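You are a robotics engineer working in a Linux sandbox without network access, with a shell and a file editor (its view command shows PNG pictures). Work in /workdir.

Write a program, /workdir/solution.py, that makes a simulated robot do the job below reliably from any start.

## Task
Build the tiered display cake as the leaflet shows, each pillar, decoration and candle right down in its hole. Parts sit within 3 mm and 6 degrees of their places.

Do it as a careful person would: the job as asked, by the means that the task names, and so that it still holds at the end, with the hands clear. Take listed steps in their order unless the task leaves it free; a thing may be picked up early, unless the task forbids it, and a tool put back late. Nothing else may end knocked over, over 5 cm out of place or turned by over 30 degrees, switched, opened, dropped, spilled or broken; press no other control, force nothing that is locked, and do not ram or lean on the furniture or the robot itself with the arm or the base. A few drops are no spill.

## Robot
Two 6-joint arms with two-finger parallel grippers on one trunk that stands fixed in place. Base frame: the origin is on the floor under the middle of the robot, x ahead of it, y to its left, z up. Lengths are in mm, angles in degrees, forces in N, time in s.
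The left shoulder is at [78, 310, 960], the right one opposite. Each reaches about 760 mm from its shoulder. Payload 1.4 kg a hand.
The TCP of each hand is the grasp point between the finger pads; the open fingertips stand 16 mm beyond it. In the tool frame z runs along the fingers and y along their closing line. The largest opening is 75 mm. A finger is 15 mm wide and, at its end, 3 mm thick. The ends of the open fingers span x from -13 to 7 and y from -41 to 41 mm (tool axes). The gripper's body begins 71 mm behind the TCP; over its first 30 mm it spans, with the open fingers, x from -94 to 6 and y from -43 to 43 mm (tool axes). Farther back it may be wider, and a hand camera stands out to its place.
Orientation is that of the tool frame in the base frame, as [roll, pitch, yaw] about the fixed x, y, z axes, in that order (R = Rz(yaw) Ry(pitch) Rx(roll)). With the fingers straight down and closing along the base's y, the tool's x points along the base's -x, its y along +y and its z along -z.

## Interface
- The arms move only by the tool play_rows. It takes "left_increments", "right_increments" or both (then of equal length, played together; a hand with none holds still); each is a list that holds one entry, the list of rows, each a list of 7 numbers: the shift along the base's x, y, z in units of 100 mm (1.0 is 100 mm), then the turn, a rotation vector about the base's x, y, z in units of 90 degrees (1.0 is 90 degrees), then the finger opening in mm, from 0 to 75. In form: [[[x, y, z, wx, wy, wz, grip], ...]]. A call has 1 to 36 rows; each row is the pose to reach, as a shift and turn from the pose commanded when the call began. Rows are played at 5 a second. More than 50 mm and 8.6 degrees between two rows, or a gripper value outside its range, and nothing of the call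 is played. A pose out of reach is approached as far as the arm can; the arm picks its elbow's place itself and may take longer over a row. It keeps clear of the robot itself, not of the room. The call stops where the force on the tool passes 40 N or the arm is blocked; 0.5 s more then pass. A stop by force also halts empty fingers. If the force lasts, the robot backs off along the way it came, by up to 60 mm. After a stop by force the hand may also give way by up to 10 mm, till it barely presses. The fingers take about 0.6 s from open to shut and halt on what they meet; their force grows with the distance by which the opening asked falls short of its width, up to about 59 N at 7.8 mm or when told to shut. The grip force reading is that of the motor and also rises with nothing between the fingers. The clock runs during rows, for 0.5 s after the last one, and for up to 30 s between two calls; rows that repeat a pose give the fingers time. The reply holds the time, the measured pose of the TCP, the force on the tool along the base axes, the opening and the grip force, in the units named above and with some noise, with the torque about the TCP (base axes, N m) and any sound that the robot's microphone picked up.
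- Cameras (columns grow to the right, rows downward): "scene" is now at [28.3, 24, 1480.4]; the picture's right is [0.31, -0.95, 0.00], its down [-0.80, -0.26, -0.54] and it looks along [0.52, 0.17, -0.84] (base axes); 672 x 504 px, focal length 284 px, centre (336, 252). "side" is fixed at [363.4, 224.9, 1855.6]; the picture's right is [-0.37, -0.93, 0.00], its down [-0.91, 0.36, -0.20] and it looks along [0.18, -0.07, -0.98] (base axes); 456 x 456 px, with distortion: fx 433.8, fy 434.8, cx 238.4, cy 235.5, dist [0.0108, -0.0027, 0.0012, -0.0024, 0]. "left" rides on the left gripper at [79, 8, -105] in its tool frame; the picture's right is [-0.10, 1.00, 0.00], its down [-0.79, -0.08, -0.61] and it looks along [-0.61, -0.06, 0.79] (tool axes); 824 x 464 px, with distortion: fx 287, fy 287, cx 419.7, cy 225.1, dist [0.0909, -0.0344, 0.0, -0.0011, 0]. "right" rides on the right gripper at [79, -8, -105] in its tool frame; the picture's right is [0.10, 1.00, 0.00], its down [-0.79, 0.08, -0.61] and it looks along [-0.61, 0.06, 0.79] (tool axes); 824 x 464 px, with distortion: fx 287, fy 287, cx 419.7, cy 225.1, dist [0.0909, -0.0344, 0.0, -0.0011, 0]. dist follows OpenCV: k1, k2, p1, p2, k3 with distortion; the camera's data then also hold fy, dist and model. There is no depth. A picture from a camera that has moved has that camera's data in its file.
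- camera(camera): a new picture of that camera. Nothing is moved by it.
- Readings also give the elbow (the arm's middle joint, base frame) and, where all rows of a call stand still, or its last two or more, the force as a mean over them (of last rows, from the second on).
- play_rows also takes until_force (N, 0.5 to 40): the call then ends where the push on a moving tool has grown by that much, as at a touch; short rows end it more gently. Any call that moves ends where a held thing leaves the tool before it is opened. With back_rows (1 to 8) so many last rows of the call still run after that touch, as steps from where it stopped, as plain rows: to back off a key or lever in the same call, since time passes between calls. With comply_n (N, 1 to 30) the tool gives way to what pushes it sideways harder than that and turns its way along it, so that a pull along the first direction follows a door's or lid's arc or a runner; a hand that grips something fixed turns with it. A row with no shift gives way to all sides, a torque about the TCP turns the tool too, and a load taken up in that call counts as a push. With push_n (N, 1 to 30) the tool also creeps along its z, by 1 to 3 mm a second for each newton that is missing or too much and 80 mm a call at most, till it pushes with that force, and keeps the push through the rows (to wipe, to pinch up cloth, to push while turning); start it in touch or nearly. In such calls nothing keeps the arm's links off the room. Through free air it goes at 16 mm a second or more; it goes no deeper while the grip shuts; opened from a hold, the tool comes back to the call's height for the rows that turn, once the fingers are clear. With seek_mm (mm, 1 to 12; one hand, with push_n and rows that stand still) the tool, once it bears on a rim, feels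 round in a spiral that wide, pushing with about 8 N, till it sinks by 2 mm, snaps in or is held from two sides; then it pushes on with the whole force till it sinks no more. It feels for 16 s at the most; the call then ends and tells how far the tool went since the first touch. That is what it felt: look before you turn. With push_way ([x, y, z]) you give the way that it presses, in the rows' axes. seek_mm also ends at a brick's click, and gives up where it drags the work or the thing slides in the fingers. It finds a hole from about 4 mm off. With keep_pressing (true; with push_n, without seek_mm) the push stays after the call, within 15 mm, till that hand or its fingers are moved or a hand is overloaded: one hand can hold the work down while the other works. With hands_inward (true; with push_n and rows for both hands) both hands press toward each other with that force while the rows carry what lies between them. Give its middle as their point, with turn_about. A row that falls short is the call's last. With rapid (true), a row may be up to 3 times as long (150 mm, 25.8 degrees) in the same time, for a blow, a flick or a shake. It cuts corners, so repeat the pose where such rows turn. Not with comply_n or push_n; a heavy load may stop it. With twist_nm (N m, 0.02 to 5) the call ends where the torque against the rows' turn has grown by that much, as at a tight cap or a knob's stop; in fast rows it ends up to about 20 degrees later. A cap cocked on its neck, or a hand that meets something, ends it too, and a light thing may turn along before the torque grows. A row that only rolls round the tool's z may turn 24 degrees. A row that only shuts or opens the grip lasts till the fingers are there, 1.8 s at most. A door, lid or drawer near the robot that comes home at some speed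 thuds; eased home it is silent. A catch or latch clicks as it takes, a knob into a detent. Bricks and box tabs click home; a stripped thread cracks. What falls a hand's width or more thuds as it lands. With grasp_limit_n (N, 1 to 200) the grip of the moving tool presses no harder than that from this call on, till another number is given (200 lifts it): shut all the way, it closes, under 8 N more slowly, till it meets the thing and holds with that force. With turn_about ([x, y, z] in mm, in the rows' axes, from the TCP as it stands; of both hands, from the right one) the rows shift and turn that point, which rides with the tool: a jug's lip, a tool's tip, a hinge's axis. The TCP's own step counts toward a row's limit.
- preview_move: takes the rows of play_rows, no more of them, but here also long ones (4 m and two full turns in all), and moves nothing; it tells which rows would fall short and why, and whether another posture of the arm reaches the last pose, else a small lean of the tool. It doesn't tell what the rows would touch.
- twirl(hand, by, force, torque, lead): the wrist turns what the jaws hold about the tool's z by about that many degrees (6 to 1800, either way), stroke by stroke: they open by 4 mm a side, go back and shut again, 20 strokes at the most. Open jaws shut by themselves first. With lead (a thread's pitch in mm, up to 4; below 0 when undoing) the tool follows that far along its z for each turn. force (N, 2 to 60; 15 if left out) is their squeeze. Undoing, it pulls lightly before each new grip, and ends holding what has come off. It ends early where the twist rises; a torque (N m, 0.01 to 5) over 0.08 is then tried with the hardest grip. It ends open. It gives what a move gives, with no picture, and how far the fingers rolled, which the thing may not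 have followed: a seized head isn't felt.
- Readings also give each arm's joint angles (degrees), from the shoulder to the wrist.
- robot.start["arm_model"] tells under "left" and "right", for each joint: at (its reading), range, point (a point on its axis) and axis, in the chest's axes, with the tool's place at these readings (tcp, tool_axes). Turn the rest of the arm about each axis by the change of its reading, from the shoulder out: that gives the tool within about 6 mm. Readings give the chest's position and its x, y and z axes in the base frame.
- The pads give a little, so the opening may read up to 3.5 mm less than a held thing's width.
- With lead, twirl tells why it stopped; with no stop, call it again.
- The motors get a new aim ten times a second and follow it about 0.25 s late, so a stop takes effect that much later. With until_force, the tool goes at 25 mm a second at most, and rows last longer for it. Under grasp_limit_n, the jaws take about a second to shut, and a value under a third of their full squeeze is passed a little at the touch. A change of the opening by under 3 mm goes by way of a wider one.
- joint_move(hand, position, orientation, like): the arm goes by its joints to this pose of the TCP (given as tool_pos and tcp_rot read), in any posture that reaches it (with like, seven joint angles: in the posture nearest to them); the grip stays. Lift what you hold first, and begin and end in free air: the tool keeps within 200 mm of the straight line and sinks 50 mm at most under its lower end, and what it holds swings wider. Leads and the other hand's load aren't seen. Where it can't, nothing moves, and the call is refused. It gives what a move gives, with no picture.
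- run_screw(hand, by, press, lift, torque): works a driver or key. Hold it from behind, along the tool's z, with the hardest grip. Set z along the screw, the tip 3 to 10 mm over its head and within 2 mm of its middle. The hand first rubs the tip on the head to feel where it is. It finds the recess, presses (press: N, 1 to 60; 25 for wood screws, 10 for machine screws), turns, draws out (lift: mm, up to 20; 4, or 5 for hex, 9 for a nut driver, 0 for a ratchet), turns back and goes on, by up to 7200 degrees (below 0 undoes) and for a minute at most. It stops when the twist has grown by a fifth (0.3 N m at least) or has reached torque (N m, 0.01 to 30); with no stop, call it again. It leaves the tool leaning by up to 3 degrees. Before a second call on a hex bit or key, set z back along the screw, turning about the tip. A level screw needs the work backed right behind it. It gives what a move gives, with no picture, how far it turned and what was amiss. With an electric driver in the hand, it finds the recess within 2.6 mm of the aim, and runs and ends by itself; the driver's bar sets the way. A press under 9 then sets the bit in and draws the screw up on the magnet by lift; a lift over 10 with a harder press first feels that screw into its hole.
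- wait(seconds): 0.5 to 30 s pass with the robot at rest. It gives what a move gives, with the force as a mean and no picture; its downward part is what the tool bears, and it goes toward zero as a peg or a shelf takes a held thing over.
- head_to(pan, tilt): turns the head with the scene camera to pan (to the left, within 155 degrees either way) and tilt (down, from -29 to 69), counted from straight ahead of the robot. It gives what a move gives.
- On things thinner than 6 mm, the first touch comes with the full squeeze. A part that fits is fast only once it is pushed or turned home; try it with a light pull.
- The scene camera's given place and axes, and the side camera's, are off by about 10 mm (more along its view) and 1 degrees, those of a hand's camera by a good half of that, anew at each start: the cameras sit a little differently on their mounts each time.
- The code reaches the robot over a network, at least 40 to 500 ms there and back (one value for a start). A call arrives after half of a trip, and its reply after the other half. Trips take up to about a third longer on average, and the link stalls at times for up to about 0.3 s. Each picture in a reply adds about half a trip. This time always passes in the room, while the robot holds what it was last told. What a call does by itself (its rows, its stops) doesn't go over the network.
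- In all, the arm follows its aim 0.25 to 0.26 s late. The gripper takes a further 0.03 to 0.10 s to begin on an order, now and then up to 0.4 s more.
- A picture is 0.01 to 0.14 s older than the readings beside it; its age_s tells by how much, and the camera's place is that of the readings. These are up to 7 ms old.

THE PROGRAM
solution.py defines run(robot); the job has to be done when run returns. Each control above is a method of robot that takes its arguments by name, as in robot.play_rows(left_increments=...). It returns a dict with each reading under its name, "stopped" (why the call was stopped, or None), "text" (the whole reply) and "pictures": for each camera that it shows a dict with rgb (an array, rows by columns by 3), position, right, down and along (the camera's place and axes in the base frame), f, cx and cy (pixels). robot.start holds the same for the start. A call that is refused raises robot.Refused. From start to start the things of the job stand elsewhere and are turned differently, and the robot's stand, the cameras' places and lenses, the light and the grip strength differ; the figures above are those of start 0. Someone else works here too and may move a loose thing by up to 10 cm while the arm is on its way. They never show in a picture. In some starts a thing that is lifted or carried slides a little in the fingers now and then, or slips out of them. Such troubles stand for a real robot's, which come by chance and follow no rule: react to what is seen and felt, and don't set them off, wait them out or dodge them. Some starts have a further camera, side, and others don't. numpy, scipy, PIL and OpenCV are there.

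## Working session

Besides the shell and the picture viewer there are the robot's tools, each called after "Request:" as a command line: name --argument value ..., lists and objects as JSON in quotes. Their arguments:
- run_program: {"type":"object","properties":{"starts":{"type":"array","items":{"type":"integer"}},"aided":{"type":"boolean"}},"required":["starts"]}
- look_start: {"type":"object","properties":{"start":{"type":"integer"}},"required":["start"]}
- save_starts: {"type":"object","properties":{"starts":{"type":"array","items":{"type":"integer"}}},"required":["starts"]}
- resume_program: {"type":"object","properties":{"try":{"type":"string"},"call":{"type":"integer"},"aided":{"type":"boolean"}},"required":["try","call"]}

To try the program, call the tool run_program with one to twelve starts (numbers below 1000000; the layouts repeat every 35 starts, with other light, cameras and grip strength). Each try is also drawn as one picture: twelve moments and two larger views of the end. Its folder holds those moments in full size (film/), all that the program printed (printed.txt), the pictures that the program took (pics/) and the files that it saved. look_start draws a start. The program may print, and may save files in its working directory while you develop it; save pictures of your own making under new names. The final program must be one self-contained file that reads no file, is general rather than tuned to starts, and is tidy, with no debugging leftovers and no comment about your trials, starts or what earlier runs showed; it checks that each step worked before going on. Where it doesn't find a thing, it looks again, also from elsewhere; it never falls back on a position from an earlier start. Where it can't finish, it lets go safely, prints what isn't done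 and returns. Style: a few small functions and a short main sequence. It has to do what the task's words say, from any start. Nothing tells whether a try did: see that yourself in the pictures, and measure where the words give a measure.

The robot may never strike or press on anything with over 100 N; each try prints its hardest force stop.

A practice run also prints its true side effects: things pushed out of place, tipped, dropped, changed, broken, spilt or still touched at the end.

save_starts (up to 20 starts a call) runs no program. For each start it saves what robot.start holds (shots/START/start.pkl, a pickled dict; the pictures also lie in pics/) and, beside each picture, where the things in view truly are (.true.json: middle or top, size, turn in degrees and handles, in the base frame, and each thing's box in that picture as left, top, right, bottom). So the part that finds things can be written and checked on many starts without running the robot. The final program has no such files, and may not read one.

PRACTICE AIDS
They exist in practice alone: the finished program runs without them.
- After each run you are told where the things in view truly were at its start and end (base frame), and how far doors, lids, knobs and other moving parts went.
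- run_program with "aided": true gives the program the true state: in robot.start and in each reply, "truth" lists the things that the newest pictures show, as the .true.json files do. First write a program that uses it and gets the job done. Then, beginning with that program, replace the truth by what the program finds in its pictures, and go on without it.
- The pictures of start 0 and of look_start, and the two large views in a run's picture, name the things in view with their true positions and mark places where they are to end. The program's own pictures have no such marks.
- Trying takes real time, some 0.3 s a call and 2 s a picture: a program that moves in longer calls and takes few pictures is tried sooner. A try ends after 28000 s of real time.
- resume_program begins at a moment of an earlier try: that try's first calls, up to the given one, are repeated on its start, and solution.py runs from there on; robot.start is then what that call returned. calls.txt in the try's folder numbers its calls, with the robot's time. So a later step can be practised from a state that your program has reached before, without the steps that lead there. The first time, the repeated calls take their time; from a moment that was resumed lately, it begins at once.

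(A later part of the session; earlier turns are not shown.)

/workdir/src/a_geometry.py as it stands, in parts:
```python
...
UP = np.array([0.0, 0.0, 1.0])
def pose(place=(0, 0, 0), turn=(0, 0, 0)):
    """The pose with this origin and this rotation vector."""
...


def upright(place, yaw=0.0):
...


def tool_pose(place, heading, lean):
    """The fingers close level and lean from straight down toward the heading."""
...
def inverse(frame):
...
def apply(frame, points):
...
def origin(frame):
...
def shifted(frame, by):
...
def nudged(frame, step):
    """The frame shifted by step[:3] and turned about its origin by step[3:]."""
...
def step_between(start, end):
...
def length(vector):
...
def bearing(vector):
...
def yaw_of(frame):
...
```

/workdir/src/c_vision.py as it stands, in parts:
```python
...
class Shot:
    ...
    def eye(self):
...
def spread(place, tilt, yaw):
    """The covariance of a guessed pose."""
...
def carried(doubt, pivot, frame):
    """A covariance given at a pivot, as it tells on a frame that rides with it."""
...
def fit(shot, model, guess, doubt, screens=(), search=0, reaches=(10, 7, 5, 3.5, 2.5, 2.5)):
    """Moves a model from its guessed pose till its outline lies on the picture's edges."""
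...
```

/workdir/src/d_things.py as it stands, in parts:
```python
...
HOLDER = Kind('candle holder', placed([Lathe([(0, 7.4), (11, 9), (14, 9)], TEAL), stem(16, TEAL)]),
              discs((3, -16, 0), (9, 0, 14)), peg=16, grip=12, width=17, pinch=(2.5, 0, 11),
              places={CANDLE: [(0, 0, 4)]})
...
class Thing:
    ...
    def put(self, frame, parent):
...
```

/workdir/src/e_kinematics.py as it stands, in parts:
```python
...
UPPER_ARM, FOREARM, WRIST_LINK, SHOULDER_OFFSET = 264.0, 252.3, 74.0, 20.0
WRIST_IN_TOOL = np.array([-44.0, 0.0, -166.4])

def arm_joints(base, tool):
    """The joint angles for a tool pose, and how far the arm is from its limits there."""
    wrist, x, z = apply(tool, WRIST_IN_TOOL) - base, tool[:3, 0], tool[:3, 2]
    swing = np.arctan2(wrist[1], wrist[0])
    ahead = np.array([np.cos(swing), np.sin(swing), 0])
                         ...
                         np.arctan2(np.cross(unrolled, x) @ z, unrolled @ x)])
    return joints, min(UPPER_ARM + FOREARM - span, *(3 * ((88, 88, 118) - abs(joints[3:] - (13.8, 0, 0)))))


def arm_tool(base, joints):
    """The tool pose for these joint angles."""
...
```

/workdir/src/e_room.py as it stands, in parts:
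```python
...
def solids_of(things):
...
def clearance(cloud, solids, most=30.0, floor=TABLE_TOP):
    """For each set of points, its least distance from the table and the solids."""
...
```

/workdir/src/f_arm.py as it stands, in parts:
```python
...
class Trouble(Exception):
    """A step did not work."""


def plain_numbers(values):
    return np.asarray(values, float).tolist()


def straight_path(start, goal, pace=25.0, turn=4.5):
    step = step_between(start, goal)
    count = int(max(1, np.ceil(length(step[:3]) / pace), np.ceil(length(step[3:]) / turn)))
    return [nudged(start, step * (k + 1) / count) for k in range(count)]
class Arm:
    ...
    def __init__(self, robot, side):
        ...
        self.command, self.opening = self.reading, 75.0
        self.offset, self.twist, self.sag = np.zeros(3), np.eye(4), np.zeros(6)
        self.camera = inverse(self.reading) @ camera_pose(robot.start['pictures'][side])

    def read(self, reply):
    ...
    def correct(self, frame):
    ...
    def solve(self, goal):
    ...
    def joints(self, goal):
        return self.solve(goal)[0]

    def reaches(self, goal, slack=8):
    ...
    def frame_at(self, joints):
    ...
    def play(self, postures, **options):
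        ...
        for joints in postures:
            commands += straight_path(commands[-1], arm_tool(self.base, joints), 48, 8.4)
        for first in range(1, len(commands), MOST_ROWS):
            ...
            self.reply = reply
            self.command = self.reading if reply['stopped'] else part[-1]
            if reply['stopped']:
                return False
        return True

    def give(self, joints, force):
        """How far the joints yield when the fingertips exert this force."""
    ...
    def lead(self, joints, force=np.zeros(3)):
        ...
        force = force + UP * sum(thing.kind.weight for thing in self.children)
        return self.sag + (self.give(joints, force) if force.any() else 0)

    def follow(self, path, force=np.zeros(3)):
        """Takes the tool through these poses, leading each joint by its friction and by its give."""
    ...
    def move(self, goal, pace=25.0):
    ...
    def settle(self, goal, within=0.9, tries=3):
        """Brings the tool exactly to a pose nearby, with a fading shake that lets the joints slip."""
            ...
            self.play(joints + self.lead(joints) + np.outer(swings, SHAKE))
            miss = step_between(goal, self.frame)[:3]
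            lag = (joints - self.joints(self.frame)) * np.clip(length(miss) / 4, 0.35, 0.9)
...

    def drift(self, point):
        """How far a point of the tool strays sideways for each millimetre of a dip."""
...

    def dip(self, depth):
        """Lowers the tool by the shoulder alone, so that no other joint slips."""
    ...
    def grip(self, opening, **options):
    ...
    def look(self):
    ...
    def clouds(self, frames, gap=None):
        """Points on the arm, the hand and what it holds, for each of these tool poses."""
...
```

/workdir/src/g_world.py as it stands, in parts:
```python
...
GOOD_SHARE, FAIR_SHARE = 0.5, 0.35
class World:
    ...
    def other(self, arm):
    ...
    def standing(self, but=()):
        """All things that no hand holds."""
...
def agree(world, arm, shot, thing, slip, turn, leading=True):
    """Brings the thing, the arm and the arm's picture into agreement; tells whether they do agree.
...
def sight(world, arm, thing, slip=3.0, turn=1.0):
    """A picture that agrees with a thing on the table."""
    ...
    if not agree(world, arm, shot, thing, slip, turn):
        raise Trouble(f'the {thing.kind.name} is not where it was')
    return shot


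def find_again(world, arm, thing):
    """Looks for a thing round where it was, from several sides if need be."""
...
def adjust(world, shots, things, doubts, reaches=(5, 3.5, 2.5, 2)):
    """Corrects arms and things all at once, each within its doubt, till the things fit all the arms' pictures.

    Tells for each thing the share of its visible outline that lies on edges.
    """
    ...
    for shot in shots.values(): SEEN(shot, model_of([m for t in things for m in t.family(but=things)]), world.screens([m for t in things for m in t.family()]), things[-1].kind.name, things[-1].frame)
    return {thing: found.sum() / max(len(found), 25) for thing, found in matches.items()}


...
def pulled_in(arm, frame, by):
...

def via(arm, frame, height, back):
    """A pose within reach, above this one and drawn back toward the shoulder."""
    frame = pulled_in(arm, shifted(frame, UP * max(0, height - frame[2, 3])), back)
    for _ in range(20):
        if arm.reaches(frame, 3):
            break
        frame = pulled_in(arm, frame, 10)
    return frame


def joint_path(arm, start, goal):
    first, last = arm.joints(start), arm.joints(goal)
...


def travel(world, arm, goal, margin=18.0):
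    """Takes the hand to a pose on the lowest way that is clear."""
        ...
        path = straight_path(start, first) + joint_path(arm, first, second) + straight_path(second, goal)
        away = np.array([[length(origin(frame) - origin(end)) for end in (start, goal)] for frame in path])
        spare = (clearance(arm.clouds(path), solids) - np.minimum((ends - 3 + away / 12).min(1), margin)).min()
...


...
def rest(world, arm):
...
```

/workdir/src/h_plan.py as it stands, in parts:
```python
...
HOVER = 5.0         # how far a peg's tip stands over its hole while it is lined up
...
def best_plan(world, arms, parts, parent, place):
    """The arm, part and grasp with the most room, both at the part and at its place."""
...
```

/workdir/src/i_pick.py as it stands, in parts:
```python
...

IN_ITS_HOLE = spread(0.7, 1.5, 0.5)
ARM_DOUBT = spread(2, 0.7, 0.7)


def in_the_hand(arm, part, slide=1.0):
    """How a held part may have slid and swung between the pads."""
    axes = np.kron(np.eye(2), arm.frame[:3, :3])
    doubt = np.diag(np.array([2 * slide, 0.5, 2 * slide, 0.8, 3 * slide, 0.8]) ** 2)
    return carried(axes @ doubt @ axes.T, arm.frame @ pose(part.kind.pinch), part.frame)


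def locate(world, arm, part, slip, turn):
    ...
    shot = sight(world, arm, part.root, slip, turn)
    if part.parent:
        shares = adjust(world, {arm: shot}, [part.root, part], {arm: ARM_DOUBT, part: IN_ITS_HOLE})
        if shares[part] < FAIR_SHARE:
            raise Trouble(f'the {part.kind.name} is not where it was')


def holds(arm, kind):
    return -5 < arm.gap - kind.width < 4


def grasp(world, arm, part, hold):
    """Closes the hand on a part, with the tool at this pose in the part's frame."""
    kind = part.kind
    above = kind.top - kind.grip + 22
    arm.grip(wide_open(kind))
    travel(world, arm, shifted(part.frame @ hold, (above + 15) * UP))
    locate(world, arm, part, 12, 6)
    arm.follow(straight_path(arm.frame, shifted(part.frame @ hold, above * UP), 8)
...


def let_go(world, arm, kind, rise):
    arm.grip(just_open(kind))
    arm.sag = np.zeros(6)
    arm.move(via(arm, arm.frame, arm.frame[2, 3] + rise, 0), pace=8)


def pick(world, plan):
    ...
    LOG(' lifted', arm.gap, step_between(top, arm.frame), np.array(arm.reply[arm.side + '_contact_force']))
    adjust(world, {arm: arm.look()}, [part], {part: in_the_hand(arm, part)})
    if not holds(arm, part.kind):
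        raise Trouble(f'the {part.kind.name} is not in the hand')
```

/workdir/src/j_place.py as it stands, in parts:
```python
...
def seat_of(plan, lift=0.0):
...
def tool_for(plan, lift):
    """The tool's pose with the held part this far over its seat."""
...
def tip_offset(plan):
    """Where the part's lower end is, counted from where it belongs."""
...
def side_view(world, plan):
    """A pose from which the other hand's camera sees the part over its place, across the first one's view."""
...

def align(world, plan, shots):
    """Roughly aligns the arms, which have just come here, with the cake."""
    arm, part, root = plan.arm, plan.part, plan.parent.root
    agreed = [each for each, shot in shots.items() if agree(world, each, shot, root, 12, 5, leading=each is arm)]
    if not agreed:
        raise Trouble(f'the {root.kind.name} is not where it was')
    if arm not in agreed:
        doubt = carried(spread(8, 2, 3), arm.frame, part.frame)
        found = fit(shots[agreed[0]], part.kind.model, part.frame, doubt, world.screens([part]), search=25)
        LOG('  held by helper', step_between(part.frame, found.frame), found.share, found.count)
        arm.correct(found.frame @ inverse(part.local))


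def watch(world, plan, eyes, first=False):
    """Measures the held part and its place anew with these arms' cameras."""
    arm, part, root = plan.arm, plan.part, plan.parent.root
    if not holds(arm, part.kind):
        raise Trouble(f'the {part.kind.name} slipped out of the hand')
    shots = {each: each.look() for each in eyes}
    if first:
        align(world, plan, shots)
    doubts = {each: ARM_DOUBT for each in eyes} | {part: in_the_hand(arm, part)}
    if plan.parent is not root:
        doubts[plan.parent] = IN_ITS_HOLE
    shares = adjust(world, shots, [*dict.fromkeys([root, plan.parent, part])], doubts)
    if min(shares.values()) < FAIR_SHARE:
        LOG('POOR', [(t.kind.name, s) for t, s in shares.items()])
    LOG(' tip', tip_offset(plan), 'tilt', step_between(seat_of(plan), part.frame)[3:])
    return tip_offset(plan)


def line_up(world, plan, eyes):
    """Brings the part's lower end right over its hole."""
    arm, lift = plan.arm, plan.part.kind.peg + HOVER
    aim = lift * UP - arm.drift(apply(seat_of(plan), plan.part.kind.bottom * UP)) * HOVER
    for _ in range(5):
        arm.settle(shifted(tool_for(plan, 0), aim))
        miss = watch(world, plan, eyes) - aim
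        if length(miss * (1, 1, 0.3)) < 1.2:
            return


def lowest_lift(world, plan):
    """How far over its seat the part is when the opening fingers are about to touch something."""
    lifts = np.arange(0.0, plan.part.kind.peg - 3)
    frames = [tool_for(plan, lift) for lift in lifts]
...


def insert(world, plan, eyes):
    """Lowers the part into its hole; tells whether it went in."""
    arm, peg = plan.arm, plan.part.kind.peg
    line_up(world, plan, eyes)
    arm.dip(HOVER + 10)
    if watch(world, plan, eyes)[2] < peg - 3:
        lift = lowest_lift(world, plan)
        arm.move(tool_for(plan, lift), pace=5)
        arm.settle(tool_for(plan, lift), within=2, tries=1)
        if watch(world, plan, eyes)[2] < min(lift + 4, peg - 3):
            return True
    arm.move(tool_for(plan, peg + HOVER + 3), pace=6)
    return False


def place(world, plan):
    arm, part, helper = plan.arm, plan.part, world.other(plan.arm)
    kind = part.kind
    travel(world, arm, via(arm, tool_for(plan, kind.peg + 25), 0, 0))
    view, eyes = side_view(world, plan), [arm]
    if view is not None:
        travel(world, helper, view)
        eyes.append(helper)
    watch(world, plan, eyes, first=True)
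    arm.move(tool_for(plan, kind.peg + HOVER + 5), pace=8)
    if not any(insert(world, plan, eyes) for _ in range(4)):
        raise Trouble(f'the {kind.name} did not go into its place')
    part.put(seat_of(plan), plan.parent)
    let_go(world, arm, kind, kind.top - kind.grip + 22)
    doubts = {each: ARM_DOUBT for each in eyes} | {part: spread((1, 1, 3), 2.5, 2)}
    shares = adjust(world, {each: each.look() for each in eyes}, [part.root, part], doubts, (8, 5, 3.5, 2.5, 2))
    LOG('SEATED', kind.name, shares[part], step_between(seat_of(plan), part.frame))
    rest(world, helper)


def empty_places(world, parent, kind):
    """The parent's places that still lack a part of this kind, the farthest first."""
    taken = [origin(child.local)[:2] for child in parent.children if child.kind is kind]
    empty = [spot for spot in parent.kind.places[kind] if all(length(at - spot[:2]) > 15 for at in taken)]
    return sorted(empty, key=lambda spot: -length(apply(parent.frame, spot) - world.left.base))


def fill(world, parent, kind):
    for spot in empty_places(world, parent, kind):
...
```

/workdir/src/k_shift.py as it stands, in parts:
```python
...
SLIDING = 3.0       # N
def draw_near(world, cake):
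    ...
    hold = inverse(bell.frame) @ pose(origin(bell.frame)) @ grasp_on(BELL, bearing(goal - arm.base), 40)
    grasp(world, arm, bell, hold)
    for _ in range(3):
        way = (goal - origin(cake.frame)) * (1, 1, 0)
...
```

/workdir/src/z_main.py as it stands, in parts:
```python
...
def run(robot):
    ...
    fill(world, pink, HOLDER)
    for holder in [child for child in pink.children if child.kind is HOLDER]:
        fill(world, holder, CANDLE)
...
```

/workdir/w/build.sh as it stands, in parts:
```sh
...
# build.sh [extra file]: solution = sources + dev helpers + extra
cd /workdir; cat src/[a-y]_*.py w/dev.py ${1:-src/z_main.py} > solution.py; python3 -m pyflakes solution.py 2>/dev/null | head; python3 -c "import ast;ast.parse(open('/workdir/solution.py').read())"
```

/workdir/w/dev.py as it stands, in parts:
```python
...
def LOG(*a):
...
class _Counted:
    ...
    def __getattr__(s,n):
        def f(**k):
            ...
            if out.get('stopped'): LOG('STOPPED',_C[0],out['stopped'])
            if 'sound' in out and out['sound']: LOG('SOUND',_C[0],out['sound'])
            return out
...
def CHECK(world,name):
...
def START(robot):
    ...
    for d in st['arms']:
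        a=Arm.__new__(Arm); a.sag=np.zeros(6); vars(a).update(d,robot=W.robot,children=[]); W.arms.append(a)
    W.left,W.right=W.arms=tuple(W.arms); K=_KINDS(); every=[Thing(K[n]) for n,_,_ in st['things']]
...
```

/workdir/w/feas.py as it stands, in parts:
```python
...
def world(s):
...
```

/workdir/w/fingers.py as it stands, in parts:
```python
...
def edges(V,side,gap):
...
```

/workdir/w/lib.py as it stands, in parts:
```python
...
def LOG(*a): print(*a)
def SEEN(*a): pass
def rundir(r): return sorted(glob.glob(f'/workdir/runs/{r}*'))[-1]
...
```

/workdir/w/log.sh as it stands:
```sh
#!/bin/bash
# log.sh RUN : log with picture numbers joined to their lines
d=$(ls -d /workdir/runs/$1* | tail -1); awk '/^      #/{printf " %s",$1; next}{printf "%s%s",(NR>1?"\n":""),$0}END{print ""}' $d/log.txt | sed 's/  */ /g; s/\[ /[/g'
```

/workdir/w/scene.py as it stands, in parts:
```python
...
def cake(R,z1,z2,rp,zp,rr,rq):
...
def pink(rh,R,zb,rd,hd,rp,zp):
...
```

```bash
cd /workdir && cat > w/ed.py <<'EOF'
def sub(f,a,b,n=1):
    f='/workdir/src/'+f; s=open(f).read(); assert s.count(a)>=1,(f,a); open(f,'w').write(s.replace(a,b) if n==0 else s.replace(a,b,n))
def between(f,a,b,new):
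    f='/workdir/src/'+f; s=open(f).read(); i=s.index(a); j=s.index(b,i) if b else len(s); open(f,'w').write(s[:i]+new+s[j:])
EOF
cd w && python3 - <<'EOF'
from ed import *
sub('e_kinematics.py','WRIST_IN_TOOL = ','LOWEST, HIGHEST = np.array([[-150, -90, 8, -71, -85, -115], [150, 100, 145, 99, 85, 115]])\nWRIST_IN_TOOL = ')
sub('e_kinematics.py','''    return joints, min(UPPER_ARM + FOREARM - span, *(3 * ((88, 88, 118) - abs(joints[3:] - (13.8, 0, 0)))))''',
'''    return joints, min(UPPER_ARM + FOREARM - span, *3 * (joints - LOWEST)[3:], *3 * (HIGHEST - joints)[3:])''')
sub('f_arm.py','        return self.solve(goal)[0]\n','        return np.clip(self.solve(goal)[0], LOWEST, HIGHEST)\n')
sub('f_arm.py','self.offset, self.twist, self.sag = np.zeros(3), np.eye(4), np.zeros(6)','self.offset, self.twist = np.zeros(3), np.eye(4)')
sub('f_arm.py','return self.sag + (self.give(joints, force) if force.any() else 0)','return self.give(joints, force) if force.any() else np.zeros(6)')
sub('f_arm.py','arm_tool(self.base, joints), 48, 8.4)','arm_tool(self.base, np.clip(joints, LOWEST - 2, HIGHEST + 2)), 48, 8.4)')
sub('f_arm.py','''            self.command = self.reading if reply['stopped'] else part[-1]
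            if reply['stopped']:
                return False
''','''            if reply['stopped'] or 'short by' in reply['text']:
                self.command = self.reading
                return False
            self.command = part[-1]
''')
between('f_arm.py','            miss = step_between(goal, self.frame)[:3]','    def drift','''            miss = step_between(self.frame_at(joints), self.frame)
            size = length(miss[:3])
            self.command = nudged(self.command, miss * min(np.clip(size / 4, 0.35, 0.9), 12 / (size + 0.1)))
            LOG('   settle', miss)
            if length(miss[:3] * (1, 1, 0.4)) < within:
                break

''')
sub('i_pick.py','    arm.sag = np.zeros(6)\n','')
between('g_world.py','def via(','def joint_path','''def via(arm, frame, height, back):
    """A pose within reach, above this one and drawn back toward the shoulder."""
    frame = pulled_in(arm, shifted(frame, UP * max(0, height - frame[2, 3])), back)
    for _ in range(30):
        if arm.joints(frame)[2] > 14:
            break
        frame = pulled_in(arm, frame, 5)
    return arm.frame_at(arm.joints(frame))


''')
sub('g_world.py','''        away = np.array(''','''        path = [arm.frame_at(arm.joints(frame)) for frame in path]
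        away = np.array(''')
sub('f_arm.py','''    """A step did not work."""
''','''    """A step did not work."""


class Lost(Trouble):
    """A thing is not where it was."""

    def __init__(self, thing):
        super().__init__(f'the {thing.kind.name} is not where it was')
        self.thing = thing
''')
sub('g_world.py','''        raise Trouble(f'the {thing.kind.name} is not where it was')''','''        raise Lost(thing)''')
sub('g_world.py','''    Tells for each thing the share of its visible outline that lies on edges.''','''    Tells for each thing which points of its visible outline lie on edges.''')
sub('g_world.py','''    return {thing: found.sum() / max(len(found), 25) for thing, found in matches.items()}
''','''    return matches


def refuted(matches, share=FAIR_SHARE):
    return len(matches) >= 15 and matches.mean() < share
''')
between('i_pick.py','IN_ITS_HOLE =','def in_the_hand','''ARM_DOUBT = spread(2, 0.7, 0.7)


def in_its_place(part):
    return spread(0.6, 0.2 if part.kind.stand else 1.5, 0.7)


''')
between('i_pick.py','    if part.parent:\n        shares','def holds','''    if part.parent:
        if refuted(adjust(world, {arm: shot}, [part.root, part], {arm: ARM_DOUBT, part: in_its_place(part)})[part]):
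            raise Lost(part)


def find_in_hand(world, arm, shot, part):
    """Finds a held part anew, in case it has slid between the fingers."""
    screens = world.screens([part])
    fits = [fit(shot, part.kind.model, part.frame, in_the_hand(arm, part, slide), screens, search)
            for slide, search in ((1, 0), (3, 30))]
    found = max(fits, key=lambda each: each.share - 0.1 * (each is not fits[0]))
    LOG('  in hand', step_between(part.frame, found.frame), [(round(float(f.share), 2), f.count) for f in fits])
    if found.share > FAIR_SHARE and found.count > 25:
        part.correct(found.frame)


''')
sub('i_pick.py','''    adjust(world, {arm: arm.look()}, [part], {part: in_the_hand(arm, part)})
    if not holds(arm, part.kind):
        raise Trouble(f'the {part.kind.name} is not in the hand')''','''    check_hold(arm, part)
    find_in_hand(world, arm, arm.look(), part)''')
sub('i_pick.py','''def grasp(world''','''def check_hold(arm, part):
    if arm.gap < min(3.0, part.kind.width / 2):
        raise Lost(part)


def grasp(world''')
between('j_place.py','def align(','def line_up','''def align(world, plan, shots):
    """Roughly aligns the arms, which have just come here, with the cake."""
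    arm, part, root = plan.arm, plan.part, plan.parent.root
    find_in_hand(world, arm, shots[arm], part)
    agreed = [each for each, shot in shots.items() if agree(world, each, shot, root, 12, 5, leading=each is arm)]
    if not agreed:
        raise Lost(root)
    if arm not in agreed:
        doubt = carried(spread(8, 2, 3), arm.frame, part.frame)
        found = fit(shots[agreed[0]], part.kind.model, part.frame, doubt, world.screens([part]), search=25)
        LOG('  held by helper', step_between(part.frame, found.frame), found.share, found.count)
        arm.correct(found.frame @ inverse(part.local))


def watch(world, plan, eyes, afresh=False):
    """Measures the held part and its place with these arms' cameras; tells how far its lower end is off."""
    arm, part, parent, root = plan.arm, plan.part, plan.parent, plan.parent.root
    check_hold(arm, part)
    shots = {each: each.look() for each in eyes}
    for rough in (afresh, True):
        if rough:
            align(world, plan, shots)
        doubts = {each: ARM_DOUBT for each in eyes} | {part: in_the_hand(arm, part)}
        if parent is not root:
            doubts[parent] = in_its_place(parent)
        matches = adjust(world, shots, [*dict.fromkeys([root, parent, part])], doubts)
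        if not refuted(matches[part], GOOD_SHARE) and not refuted(np.r_[matches[root], matches[parent]], GOOD_SHARE):
            break
        LOG('POOR')
    if refuted(matches[part], 0.25):
        raise Trouble(f'the {part.kind.name} is not to be seen in the hand')
    LOG(' tip', tip_offset(plan), 'tilt', step_between(seat_of(plan), part.frame)[3:])
    return tip_offset(plan)


''')
between('j_place.py','def line_up','def lowest_lift','''def line_up(world, plan, eyes):
    """Brings the part's lower end right over its hole."""
    arm, kind = plan.arm, plan.part.kind
    aim = (kind.peg + HOVER) * UP - arm.drift(apply(seat_of(plan), kind.bottom * UP)) * HOVER
    for _ in range(5):
        arm.settle(shifted(tool_for(plan, 0), aim))
        miss = length((watch(world, plan, eyes) - aim) * (1, 1, 0.3))
        if miss < 1.2:
            return
    if miss > 3:
        raise Trouble(f'the {kind.name} could not be brought over its place')


''')
between('j_place.py','def insert(','def empty_places','''def insert(world, plan, eyes):
    """Lowers the part into its hole; tells whether it went in."""
    arm, peg = plan.arm, plan.part.kind.peg
    line_up(world, plan, eyes)
    arm.dip(HOVER + 10)
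    off = watch(world, plan, eyes)
    if off[2] < peg - 3 and length(off[:2]) < 4:
        lift = lowest_lift(world, plan)
        arm.move(tool_for(plan, lift), pace=5)
        arm.settle(tool_for(plan, lift), within=2, tries=1)
        off = watch(world, plan, eyes)
        if off[2] < min(lift + 4, peg - 3) and length(off[:2]) < 4:
            return True
    arm.move(tool_for(plan, peg + HOVER + 3), pace=6)
    return False


def check_seat(world, plan, eyes):
    """Tells whether the part that was let go sits right down in its place."""
    part = plan.part
    doubts = {each: ARM_DOUBT for each in eyes} | {part: spread((1, 1, 3), 1.0 if part.kind.stand else 2.5, 2)}
    matches = adjust(world, {each: each.look() for each in eyes}, [part.root, part], doubts, (8, 5, 3.5, 2.5, 2))
    off = step_between(seat_of(plan), part.frame)
    LOG('SEATED', part.kind.name, matches[part].mean() if len(matches[part]) else -1, len(matches[part]), off)
    part.correct(seat_of(plan))


def place(world, plan):
    arm, part, helper = plan.arm, plan.part, world.other(plan.arm)
    kind = part.kind
    travel(world, arm, via(arm, tool_for(plan, kind.peg + 25), 0, 0))
    view, eyes = side_view(world, plan), [arm]
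    if view is not None:
        travel(world, helper, view)
        eyes.append(helper)
    watch(world, plan, eyes, afresh=True)
    arm.move(tool_for(plan, kind.peg + HOVER + 5), pace=8)
    if not any(insert(world, plan, eyes) for _ in range(4)):
        raise Trouble(f'the {kind.name} did not go into its place')
    part.put(seat_of(plan), plan.parent)
    let_go(world, arm, kind, kind.top - kind.grip + 22)
    check_seat(world, plan, eyes)


''')
sub('j_place.py',"doubts[plan.parent] = IN_ITS_HOLE","x") if 0 else None
between('j_place.py','def fill(',None,'''def back_off(world, arm):
    """Lifts a hand out of whatever it is close to."""
    if clearance(arm.clouds([arm.frame]), solids_of(world.standing()))[0] < 25:
        arm.move(via(arm, arm.frame, arm.frame[2, 3] + 50, 0), pace=8)


def recover(world, plan, trouble):
    arm = plan.arm
    LOG('TROUBLE', trouble)
    CHECK(world, 'trouble')
    if isinstance(trouble, Lost) and trouble.thing.parent is arm:
        raise trouble
    back_off(world, arm)
    rest(world, world.other(arm))
    if isinstance(trouble, Lost):
        find_again(world, arm, trouble.thing.root)


def install(world, parent, kind, spot):
    """Takes a part of this kind to a place on the parent, trying again after a mishap."""
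    plan = None
    for _ in range(5):
        try:
            if not plan or plan.part.parent is not plan.arm:
                parts = [thing for thing in world.standing() if thing.kind is kind and thing.root is not parent.root]
                plan = best_plan(world, world.arms, parts, parent, spot)
                LOG('PLAN', kind.name, plan.arm.side, np.array(plan.note), origin(plan.part.frame))
                if plan.room < -3:
                    break
                rest(world, world.other(plan.arm))
                pick(world, plan)
            return place(world, plan)
        except Trouble as trouble:
            recover(world, plan, trouble)
    raise Trouble(f'a {kind.name} could not be put in its place')


def fill(world, parent, kind):
    for spot in empty_places(world, parent, kind):
        install(world, parent, kind, spot)
        CHECK(world, kind.name)
''')
sub('k_shift.py','''    grasp(world, arm, bell, hold)
''','''    rest(world, world.right)
    grasp(world, arm, bell, hold)
''')
open('/workdir/src/k_shift.py','a').write('''

def pushing_pose(cake, heading):
    """Both open fingertips touch the large tier's side."""
    return tool_pose(apply(upright(origin(cake.frame), heading), (-90, 0, -20)), heading, 58) @ pose((4.7, 0, -16))


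def push_home(world, cake):
    """Pushes the finished cake back to where it stood."""
    arm = world.left
    rest(world, world.right)
    arm.grip(75)
    for _ in range(4):
        way = (origin(world.home) - origin(cake.frame)) * (1, 1, 0)
        if length(way) < 15:
            return
        heading = np.clip(bearing(way), -45, 45)
        ahead = upright((0, 0, 0), heading)[:3, 0]
        stroke = min(way @ ahead, 90)
        if stroke < 10:
            return
        travel(world, arm, shifted(pushing_pose(cake, heading), -35 * ahead))
        sight(world, arm, cake, 12, 5)
        start = pushing_pose(cake, heading)
        arm.move(shifted(start, -6 * ahead), pace=10)
        arm.follow(straight_path(arm.frame, shifted(start, stroke * ahead), 5), SLIDING * ahead)
        cake.correct(shifted(cake.frame, (origin(arm.frame) - origin(start)) @ ahead * ahead))
        arm.move(shifted(arm.frame, -35 * ahead), pace=10)
        sight(world, arm, cake, 12, 10)
        LOG('PUSHED', origin(cake.frame), yaw_of(cake.frame), 'home', origin(world.home), yaw_of(world.home))
''')
open('/workdir/src/z_main.py','a').write('''    push_home(world, cake)
    for arm in world.arms:
        rest(world, arm)
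    CHECK(world, 'END')
''')
sub('z_main.py','''    for holder in [child for child in pink.children if child.kind is HOLDER]:''','''    for holder in [child for child in pink.children if child.kind is HOLDER]:''')
s=open('/workdir/w/dev.py').read()
s=s.replace("a.sag=np.zeros(6); ","").replace("            if 'sound' in out","            if n=='play_rows' and 'short by' in out['text']: LOG('SHORT',_C[0],[l for l in out['text'].splitlines() if 'short by' in l])\n            for l in out['text'].splitlines():\n                if n!='preview_move' and any(w in l.lower() for w in ('sound','heard','thud','click')): LOG('SOUND',_C[0],l)\n            if 0 and 'sound' in out")
open('/workdir/w/dev.py','w').write(s)
EOF
sed -i 's/def SEEN(\*a): pass/def SEEN(*a): pass\ndef CHECK(*a): pass/' lib.py; cd ..; w/build.sh; cd w; (python3 feas3.py 0 16 > f1.txt &  python3 feas3.py 21 31 > f2.txt; wait); cat f1.txt f2.txt
```

```text
 0 |bL 10/14 l40 [475. 190.] |rL 9/13 l15 |k tL 30/30 l45 |l tL 23/25 l50 |holL 10/2 l25 |holR 10/9 l55 |holL 10/6 l60 |holL 10/8 l45 |canL 15/14 l40 |canL 24/14 l45 |canR 14/13 l65 |canL 12/12 l65 |heL 29/15 l40 50s
16 |bL 10/14 l40 [494. 177.] |rL 9/11 l20 |k tL 30/30 l55 |l tR 11/25 l55 |holL 9/-0 l30 |holR 10/9 l55 |holL 10/6 l60 |holR 10/6 l60 |canL 15/14 l40 |canL 20/14 l50 |canR 14/13 l65 |canL 11/13 l55 |heL 29/15 l40 43s
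21 |bL 10/14 l40 [475. 139.] |rL 9/13 l15 |k tL 30/30 l40 |l tL 23/25 l50 |holL 9/-0 l30 |holR 10/9 l55 |holL 10/8 l45 |holL 10/9 l50 |canL 18/14 l40 |canL 23/14 l50 |canR 25/13 l60 |canR 25/13 l55 |heL 29/15 l40 49s
31 |bL 10/14 l40 [475. 156.] |rL 9/13 l15 |k tL 30/30 l40 |l tR 15/25 l50 |holL 10/2 l25 |holR 10/9 l50 |holL 10/7 l50 |holL 10/9 l60 |canL 18/14 l40 |canL 24/14 l45 |canR 25/13 l60 |canR 25/11 l55 |heL 29/15 l40 44s
```

Request:
run_program --starts '[1,2,5,7,8,10]'

```text
start 1: the program ran to its end; ended at 1734 s after 700 calls; force stops 0; side effects: none; picture: runs/024_start1/film.png
truly, at the start (base frame, mm): large cake tier middle [583.0, 167.0, 781.0], turned -95.0 degrees; cake pillar middle [486.0, 543.0, 796.0], turned -88.0 degrees; sugar rose middle [430.0, 541.0, 781.0], turned -88.0 degrees; candle holder middle [464.0, -245.0, 765.0], turned -91.0 degrees; cake candle middle [520.0, -246.0, 780.0], turned -91.0 degrees; cake pillar middle [488.0, 493.0, 796.0], turned -88.0 degrees; sugar rose middle [432.0, 491.0, 781.0], turned -88.0 degrees; candle holder middle [465.0, -195.0, 765.0], turned -91.0 degrees; cake candle middle [521.0, -196.0, 780.0], turned -91.0 degrees; cake pillar middle [490.0, 443.0, 796.0], turned -88.0 degrees; sugar rose middle [434.0, 441.0, 781.0], turned -88.0 degrees; candle holder middle [466.0, -145.0, 765.0], turned -91.0 degrees; cake candle middle [522.0, -146.0, 780.0], turned -91.0 degrees; cake pillar middle [491.0, 393.0, 796.0], turned -88.0 degrees; sugar rose middle [435.0, 391.0, 781.0], turned -88.0 degrees; candle holder middle [467.0, -95.0, 765.0], turned -91.0 degrees
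truly, at the end (base frame, mm): large cake tier middle [592.0, 167.0, 781.0], turned -99.0 degrees; cake pillar middle [565.0, 205.0, 836.0], turned -144.0 degrees; sugar rose middle [667.0, 154.0, 821.0], turned -138.0 degrees; candle holder middle [549.0, 174.0, 940.0], turned -51.0 degrees; cake candle middle [598.0, 210.0, 977.0], turned -32.0 degrees; cake pillar middle [554.0, 140.0, 836.0], turned -165.0 degrees; sugar rose middle [580.0, 92.0, 821.0], turned 140.0 degrees; candle holder middle [598.0, 210.0, 940.0], turned -131.0 degrees; cake candle middle [549.0, 174.0, 977.0], turned -60.0 degrees; cake pillar middle [629.0, 195.0, 836.0], turned -156.0 degrees; sugar rose middle [603.0, 242.0, 821.0], turned -40.0 degrees; candle holder middle [585.0, 125.0, 940.0], turned -29.0 degrees; cake candle middle [586.0, 126.0, 977.0], turned -135.0 degrees; cake pillar middle [619.0, 129.0, 836.0], turned -162.0 degrees; sugar rose middle [518.0, 179.0, 821.0], turned -130.0 degrees; candle holder middle [635.0, 161.0, 940.0], turned -54.0 degrees

start 2: the program crashed; ended at 593 s after 233 calls; force stops 0; side effects: none; picture: runs/024_start2/film.png
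truly, at the start (base frame, mm): large cake tier middle [562.0, 173.0, 781.0], turned -94.0 degrees; cake pillar middle [455.0, 580.0, 796.0], turned -96.0 degrees; sugar rose middle [400.0, 586.0, 781.0], turned -96.0 degrees; candle holder middle [446.0, -271.0, 765.0], turned -86.0 degrees; cake candle middle [502.0, -266.0, 780.0], turned -86.0 degrees; cake pillar middle [450.0, 530.0, 796.0], turned -96.0 degrees; sugar rose middle [394.0, 536.0, 781.0], turned -96.0 degrees; candle holder middle [442.0, -221.0, 765.0], turned -86.0 degrees; cake candle middle [498.0, -217.0, 780.0], turned -86.0 degrees; cake pillar middle [445.0, 480.0, 796.0], turned -96.0 degrees; sugar rose middle [389.0, 486.0, 781.0], turned -96.0 degrees; candle holder middle [439.0, -171.0, 765.0], turned -86.0 degrees; cake candle middle [495.0, -167.0, 780.0], turned -86.0 degrees; cake pillar middle [439.0, 431.0, 796.0], turned -96.0 degrees; sugar rose middle [384.0, 437.0, 781.0], turned -96.0 degrees; candle holder middle [435.0, -121.0, 765.0], turned -86.0 degrees
truly, at the end (base frame, mm): large cake tier middle [475.0, 194.0, 781.0], turned -94.0 degrees; cake pillar middle [445.0, 229.0, 836.0], turned -147.0 degrees; sugar rose middle [400.0, 586.0, 781.0], turned -96.0 degrees; candle holder middle [446.0, -271.0, 765.0], turned -86.0 degrees; cake candle middle [502.0, -266.0, 780.0], turned -86.0 degrees; cake pillar middle [440.0, 164.0, 836.0], turned -155.0 degrees; sugar rose middle [552.0, 189.0, 821.0], turned -139.0 degrees; candle holder middle [442.0, -221.0, 765.0], turned -86.0 degrees; cake candle middle [498.0, -217.0, 780.0], turned -86.0 degrees; cake pillar middle [511.0, 225.0, 836.0], turned -145.0 degrees; sugar rose middle [389.0, 486.0, 781.0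], turned -96.0 degrees; candle holder middle [439.0, -171.0, 765.0], turned -86.0 degrees; cake candle middle [495.0, -167.0, 780.0], turned -86.0 degrees; cake pillar middle [506.0, 159.0, 836.0], turned -155.0 degrees; sugar rose middle [384.0, 437.0, 781.0], turned -96.0 degrees; candle holder middle [435.0, -121.0, 765.0], turned -86.0 degrees
Traceback (most recent call last):
  File "solution.py", line 1618, in run
    fill(world, cake, ROSE)
    ~~~~^^^^^^^^^^^^^^^^^^^
  File "solution.py", line 1494, in fill
    install(world, parent, kind, spot)
    ~~~~~~~^^^^^^^^^^^^^^^^^^^^^^^^^^^
  File "solution.py", line 1489, in install
    raise Trouble(f'a {kind.name} could not be put in its place')
<run_path>.Trouble: a rose could not be put in its place

start 5: the program crashed; ended at 771 s after 250 calls; force stops 1, the hardest at 40 N; side effects: dc rose0 is still touched; picture: runs/024_start5/film.png
truly, at the start (base frame, mm): large cake tier middle [600.0, 196.0, 781.0], turned -90.0 degrees; cake pillar middle [486.0, 607.0, 796.0], turned -86.0 degrees; sugar rose middle [430.0, 603.0, 781.0], turned -86.0 degrees; candle holder middle [417.0, -243.0, 765.0], turned -103.0 degrees; cake candle middle [472.0, -256.0, 780.0], turned -103.0 degrees; cake pillar middle [490.0, 557.0, 796.0], turned -86.0 degrees; sugar rose middle [434.0, 553.0, 781.0], turned -86.0 degrees; candle holder middle [429.0, -194.0, 765.0], turned -103.0 degrees; cake candle middle [483.0, -207.0, 780.0], turned -103.0 degrees; cake pillar middle [493.0, 507.0, 796.0], turned -86.0 degrees; sugar rose middle [437.0, 503.0, 781.0], turned -86.0 degrees; candle holder middle [440.0, -145.0, 765.0], turned -103.0 degrees; cake candle middle [495.0, -158.0, 780.0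], turned -103.0 degrees; cake pillar middle [497.0, 457.0, 796.0], turned -86.0 degrees; sugar rose middle [441.0, 453.0, 781.0], turned -86.0 degrees; candle holder middle [452.0, -97.0, 765.0], turned -103.0 degrees
truly, at the end (base frame, mm): large cake tier middle [466.0, 188.0, 781.0], turned -87.0 degrees; cake pillar middle [432.0, 220.0, 836.0], turned -127.0 degrees; sugar rose middle [551.0, 192.0, 893.0], turned -92.0 degrees; candle holder middle [417.0, -243.0, 765.0], turned -103.0 degrees; cake candle middle [472.0, -256.0, 780.0], turned -103.0 degrees; cake pillar middle [435.0, 154.0, 836.0], turned -147.0 degrees; sugar rose middle [434.0, 553.0, 781.0], turned -86.0 degrees; candle holder middle [429.0, -194.0, 765.0], turned -103.0 degrees; cake candle middle [483.0, -207.0, 780.0], turned -103.0 degrees; cake pillar middle [497.0, 223.0, 836.0], turned -133.0 degrees; sugar rose middle [437.0, 503.0, 781.0], turned -86.0 degrees; candle holder middle [440.0, -145.0, 765.0], turned -103.0 degrees; cake candle middle [495.0, -158.0, 780.0], turned -103.0 degrees; cake pillar middle [500.0, 156.0, 836.0], turned -138.0 degrees; sugar rose middle [441.0, 453.0, 781.0], turned -86.0 degrees; candle holder middle [452.0, -97.0, 765.0], turned -103.0 degrees
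Traceback (most recent call last):
  File "solution.py", line 1618, in run
    fill(world, cake, ROSE)
    ~~~~^^^^^^^^^^^^^^^^^^^
  File "solution.py", line 1494, in fill
    install(world, parent, kind, spot)
    ~~~~~~~^^^^^^^^^^^^^^^^^^^^^^^^^^^
  File "solution.py", line 1489, in install
    raise Trouble(f'a {kind.name} could not be put in its place')
<run_path>.Trouble: a rose could not be put in its place

start 7: the program crashed; ended at 1232 s after 466 calls; force stops 1, the hardest at 40 N; side effects: dc rose3 is still touched; picture: runs/024_start7/film.png
truly, at the start (base frame, mm): large cake tier middle [565.0, 170.0, 781.0], turned -90.0 degrees; cake pillar middle [456.0, 571.0, 796.0], turned -73.0 degrees; sugar rose middle [402.0, 555.0, 781.0], turned -73.0 degrees; candle holder middle [423.0, -213.0, 765.0], turned -99.0 degrees; cake candle middle [479.0, -222.0, 780.0], turned -99.0 degrees; cake pillar middle [470.0, 523.0, 796.0], turned -73.0 degrees; sugar rose middle [416.0, 507.0, 781.0], turned -73.0 degrees; candle holder middle [431.0, -164.0, 765.0], turned -99.0 degrees; cake candle middle [487.0, -172.0, 780.0], turned -99.0 degrees; cake pillar middle [484.0, 475.0, 796.0], turned -73.0 degrees; sugar rose middle [431.0, 460.0, 781.0], turned -73.0 degrees; candle holder middle [439.0, -114.0, 765.0], turned -99.0 degrees; cake candle middle [494.0, -123.0, 780.0], turned -99.0 degrees; cake pillar middle [499.0, 428.0, 796.0], turned -73.0 degrees; sugar rose middle [445.0, 412.0, 781.0], turned -73.0 degrees; candle holder middle [447.0, -65.0, 765.0], turned -99.0 degrees
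truly, at the end (base frame, mm): large cake tier middle [473.0, 171.0, 781.0], turned -90.0 degrees; cake pillar middle [440.0, 204.0, 836.0], turned -120.0 degrees; sugar rose middle [549.0, 170.0, 821.0], turned -132.0 degrees; candle holder middle [423.0, -213.0, 765.0], turned -99.0 degrees; cake candle middle [479.0, -222.0, 780.0], turned -99.0 degrees; cake pillar middle [440.0, 138.0, 836.0], turned -158.0 degrees; sugar rose middle [472.0, 94.0, 821.0], turned 148.0 degrees; candle holder middle [431.0, -164.0, 765.0], turned -99.0 degrees; cake candle middle [487.0, -172.0, 780.0], turned -99.0 degrees; cake pillar middle [506.0, 203.0, 836.0], turned -151.0 degrees; sugar rose middle [473.0, 247.0, 821.0], turned -46.0 degrees; candle holder middle [439.0, -114.0, 765.0], turned -99.0 degrees; cake candle middle [494.0, -123.0, 780.0], turned -99.0 degrees; cake pillar middle [506.0, 137.0, 836.0], turned -160.0 degrees; sugar rose middle [393.0, 173.0, 918.0], turned -113.0 degrees; candle holder middle [447.0, -65.0, 765.0], turned -99.0 degrees
Traceback (most recent call last):
  File "solution.py", line 1618, in run
    fill(world, cake, ROSE)
    ~~~~^^^^^^^^^^^^^^^^^^^
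  File "solution.py", line 1494, in fill
    install(world, parent, kind, spot)
    ~~~~~~~^^^^^^^^^^^^^^^^^^^^^^^^^^^
  File "solution.py", line 1489, in install
    raise Trouble(f'a {kind.name} could not be put in its place')
<run_path>.Trouble: a rose could not be put in its place

start 8: the program crashed; ended at 790 s after 296 calls; force stops 0; side effects: dc rose0 is still touched; picture: runs/024_start8/film.png
truly, at the start (base frame, mm): large cake tier middle [526.0, 242.0, 781.0], turned -87.0 degrees; cake pillar middle [510.0, 608.0, 796.0], turned -105.0 degrees; sugar rose middle [456.0, 622.0, 781.0], turned -105.0 degrees; candle holder middle [461.0, -146.0, 765.0], turned -81.0 degrees; cake candle middle [516.0, -137.0, 780.0], turned -81.0 degrees; cake pillar middle [497.0, 560.0, 796.0], turned -105.0 degrees; sugar rose middle [443.0, 574.0, 781.0], turned -105.0 degrees; candle holder middle [453.0, -97.0, 765.0], turned -81.0 degrees; cake candle middle [508.0, -88.0, 780.0], turned -81.0 degrees; cake pillar middle [484.0, 511.0, 796.0], turned -105.0 degrees; sugar rose middle [430.0, 526.0, 781.0], turned -105.0 degrees; candle holder middle [445.0, -47.0, 765.0], turned -81.0 degrees; cake candle middle [500.0, -39.0, 780.0], turned -81.0 degrees; cake pillar middle [471.0, 463.0, 796.0], turned -105.0 degrees; sugar rose middle [417.0, 478.0, 781.0], turned -105.0 degrees; candle holder middle [437.0, 2.0, 765.0], turned -81.0 degrees
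truly, at the end (base frame, mm): large cake tier middle [477.0, 233.0, 781.0], turned -87.0 degrees; cake pillar middle [443.0, 265.0, 836.0], turned -139.0 degrees; sugar rose middle [559.0, 238.0, 893.0], turned -138.0 degrees; candle holder middle [461.0, -146.0, 765.0], turned -81.0 degrees; cake candle middle [516.0, -137.0, 780.0], turned -81.0 degrees; cake pillar middle [446.0, 198.0, 836.0], turned -147.0 degrees; sugar rose middle [443.0, 574.0, 781.0], turned -105.0 degrees; candle holder middle [453.0, -97.0, 765.0], turned -81.0 degrees; cake candle middle [508.0, -88.0, 780.0], turned -81.0 degrees; cake pillar middle [509.0, 268.0, 836.0], turned -139.0 degrees; sugar rose middle [430.0, 526.0, 781.0], turned -105.0 degrees; candle holder middle [445.0, -47.0, 765.0], turned -81.0 degrees; cake candle middle [500.0, -39.0, 780.0], turned -81.0 degrees; cake pillar middle [512.0, 202.0, 836.0], turned -145.0 degrees; sugar rose middle [417.0, 478.0, 781.0], turned -105.0 degrees; candle holder middle [437.0, 2.0, 765.0], turned -81.0 degrees
Traceback (most recent call last):
  File "solution.py", line 1618, in run
    fill(world, cake, ROSE)
    ~~~~^^^^^^^^^^^^^^^^^^^
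  File "solution.py", line 1494, in fill
    install(world, parent, kind, spot)
    ~~~~~~~^^^^^^^^^^^^^^^^^^^^^^^^^^^
  File "solution.py", line 1489, in install
    raise Trouble(f'a {kind.name} could not be put in its place')
<run_path>.Trouble: a rose could not be put in its place

start 10: the program crashed; ended at 1206 s after 452 calls; force stops 0; side effects: dc rose3 is still touched; picture: runs/024_start10/film.png
truly, at the start (base frame, mm): large cake tier middle [558.0, 154.0, 781.0], turned -92.0 degrees; cake pillar middle [508.0, 533.0, 796.0], turned -91.0 degrees; sugar rose middle [452.0, 535.0, 781.0], turned -91.0 degrees; candle holder middle [454.0, -268.0, 765.0], turned -93.0 degrees; cake candle middle [510.0, -271.0, 780.0], turned -93.0 degrees; cake pillar middle [507.0, 483.0, 796.0], turned -91.0 degrees; sugar rose middle [451.0, 485.0, 781.0], turned -91.0 degrees; candle holder middle [456.0, -218.0, 765.0], turned -93.0 degrees; cake candle middle [512.0, -221.0, 780.0], turned -93.0 degrees; cake pillar middle [506.0, 433.0, 796.0], turned -91.0 degrees; sugar rose middle [450.0, 435.0, 781.0], turned -91.0 degrees; candle holder middle [459.0, -168.0, 765.0], turned -93.0 degrees; cake candle middle [515.0, -171.0, 780.0], turned -93.0 degrees; cake pillar middle [505.0, 383.0, 796.0], turned -91.0 degrees; sugar rose middle [449.0, 385.0, 781.0], turned -91.0 degrees; candle holder middle [461.0, -118.0, 765.0], turned -93.0 degrees
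truly, at the end (base frame, mm): large cake tier middle [462.0, 152.0, 781.0], turned -86.0 degrees; cake pillar middle [427.0, 182.0, 836.0], turned -138.0 degrees; sugar rose middle [537.0, 158.0, 821.0], turned -124.0 degrees; candle holder middle [454.0, -268.0, 765.0], turned -93.0 degrees; cake candle middle [510.0, -271.0, 780.0], turned -93.0 degrees; cake pillar middle [431.0, 116.0, 836.0], turned -154.0 degrees; sugar rose middle [467.0, 76.0, 821.0], turned 154.0 degrees; candle holder middle [456.0, -218.0, 765.0], turned -93.0 degrees; cake candle middle [512.0, -221.0, 780.0], turned -93.0 degrees; cake pillar middle [492.0, 187.0, 836.0], turned -139.0 degrees; sugar rose middle [450.0, 435.0, 781.0], turned -91.0 degrees; candle holder middle [459.0, -168.0, 765.0], turned -93.0 degrees; cake candle middle [515.0, -171.0, 780.0], turned -93.0 degrees; cake pillar middle [496.0, 121.0, 836.0], turned -147.0 degrees; sugar rose middle [266.0, 235.0, 981.0], turned -45.0 degrees; candle holder middle [461.0, -118.0, 765.0], turned -93.0 degrees
Traceback (most recent call last):
  File "solution.py", line 1618, in run
    fill(world, cake, ROSE)
    ~~~~^^^^^^^^^^^^^^^^^^^
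  File "solution.py", line 1494, in fill
    install(world, parent, kind, spot)
    ~~~~~~~^^^^^^^^^^^^^^^^^^^^^^^^^^^
  File "solution.py", line 1489, in install
    raise Trouble(f'a {kind.name} could not be put in its place')
<run_path>.Trouble: a rose could not be put in its place
```

```bash
cd /workdir; cat > w/sum.sh <<'EOF'
#!/bin/bash
# sum.sh RUNPREFIX : notable events per start
for d in /workdir/runs/$1*; do b=$(basename $d); echo "== $b: $(grep -c SEATED $d/log.txt) seated; $(grep CHECK $d/log.txt | tail -1)"; /workdir/w/log.sh $b | awk '/^PLAN/{p=$2 $3; n++} /TROUBLE|STOP|SHORT|SOUND|PUSHED|DRAWN|NOTE/{print " " n " " p ": " $0}' | cut -c1-170 | head -${2:-14}; done
EOF
chmod +x w/sum.sh; sed -i 's/ls -d \/workdir\/runs\/$1\* | tail -1/ls -d \/workdir\/runs\/$1 2>\/dev\/null || ls -d \/workdir\/runs\/$1* | tail -1/' w/log.sh; w/sum.sh 024
```

```text
== 024_start1: 20 seated; CHECK END call 700 sim 1734.00 real 1857 cpu 204
 1 bellleft: DRAWN [476.3 153.0 822.0] -2.36 goal [475.0 152.1 822.0]
 11 smalltier: TROUBLE the small tier is not where it was
 16 candleholder: TROUBLE the low rack is not where it was
 22 heartleft: PUSHED [560.5 161.0 822.0] -6.04 home [585.9 170.4 822.0] -3.23
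 22 heartleft: PUSHED [585.7 165.4 822.0] -9.39 home [585.9 170.4 822.0] -3.23
== 024_start10: 7 seated; CHECK trouble call 448 sim 1187.50 real 1266 cpu 153
 1 bellleft: DRAWN [475.6 134.1 822.0] -4.65 goal [475.0 133.6 822.0]
 7 roseleft: TROUBLE the rose is not where it was
 8 roseleft: TROUBLE the rose is not where it was
 9 roseleft: TROUBLE the rose is not where it was
 11 roseleft: TROUBLE the rose is not where it was
 12 roseleft: TROUBLE the rose did not go into its place
 12 roseleft: TROUBLE the rose did not go into its place
 12 roseleft: TROUBLE the rose could not be brought over its place
 12 roseleft: TROUBLE the large tier is not where it was
== 024_start2: 6 seated; CHECK trouble call 231 sim 588.50 real 598 cpu 91
 1 bellleft: DRAWN [475.8 187.3 822.0] -5.02 goal [475.0 188.6 822.0]
 7 roseleft: TROUBLE the rose is not where it was
 8 roseleft: TROUBLE the rose is not where it was
 9 roseleft: TROUBLE the rose is not where it was
 10 roseleft: TROUBLE the rose is not where it was
 11 roseleft: TROUBLE the rose is not where it was
== 024_start5: 5 seated; CHECK trouble call 249 sim 760.30 real 799 cpu 77
 1 bellleft: DRAWN [478.0 186.3 822.0] 0.17 goal [475.0 186.9 822.0]
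 6 roseleft: TROUBLE the rose could not be brought over its place
 6 roseleft: STOPPED 227 stopped in row 4 (left hand): the force on the tool passed its limit at 40 N (the readings are from after the stop); the commanded pose is now th
 6 roseleft: TROUBLE the rose is not to be seen in the hand
 6 roseleft: TROUBLE the rose is not to be seen in the hand
 6 roseleft: TROUBLE the rose is not to be seen in the hand
 6 roseleft: TROUBLE the rose is not to be seen in the hand
== 024_start7: 8 seated; CHECK trouble call 464 sim 1223.70 real 1299 cpu 124
 1 bellleft: TROUBLE the fingers missed the bell
 2 bellleft: SOUND 21 heard: thud
 2 bellleft: DRAWN [475.2 168.3 822.0] -1.59 goal [475.0 168.5 822.0]
 7 roseleft: TROUBLE the rose did not go into its place
 7 roseleft: TROUBLE the rose did not go into its place
 7 roseleft: TROUBLE the rose did not go into its place
 10 roseleft: STOPPED 441 stopped in row 3 (left hand): the force on the tool passed its limit at 40 N (the readings are from after the stop); the commanded pose is now t
 10 roseleft: SHORT 448 ["right hand out of reach, approached as far as the arm can: row 26 (row 26: the arm would meet the robot's body; short by 26.0 mm and 3.0 degrees
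 10 roseleft: TROUBLE the right hand found no free way
 10 roseleft: SHORT 452 ["right hand out of reach, approached as far as the arm can: row 26 (row 26: the arm would meet the robot's body; short by 31.0 mm and 3.0 degrees
 10 roseleft: TROUBLE the right hand found no free way
 10 roseleft: SHORT 456 ["right hand out of reach, approached as far as the arm can: row 26 (row 26: the arm would meet the robot's body; short by 33.0 mm and 4.0 degrees
 10 roseleft: TROUBLE the right hand found no free way
 10 roseleft: SHORT 460 ["right hand out of reach, approached as far as the arm can: row 26 (row 26: the arm would meet the robot's body; short by 33.0 mm and 4.0 degrees
== 024_start8: 5 seated; CHECK trouble call 294 sim 780.50 real 796 cpu 109
 1 bellleft: DRAWN [479.2 231.5 822.0] 0.47 goal [475.0 231.8 822.0]
 6 roseleft: TROUBLE the rose is not where it was
 7 roseleft: TROUBLE the rose is not where it was
 8 roseleft: TROUBLE the rose is not where it was
 9 roseleft: TROUBLE the rose did not go into its place
 9 roseleft: TROUBLE the rose did not go into its place
```

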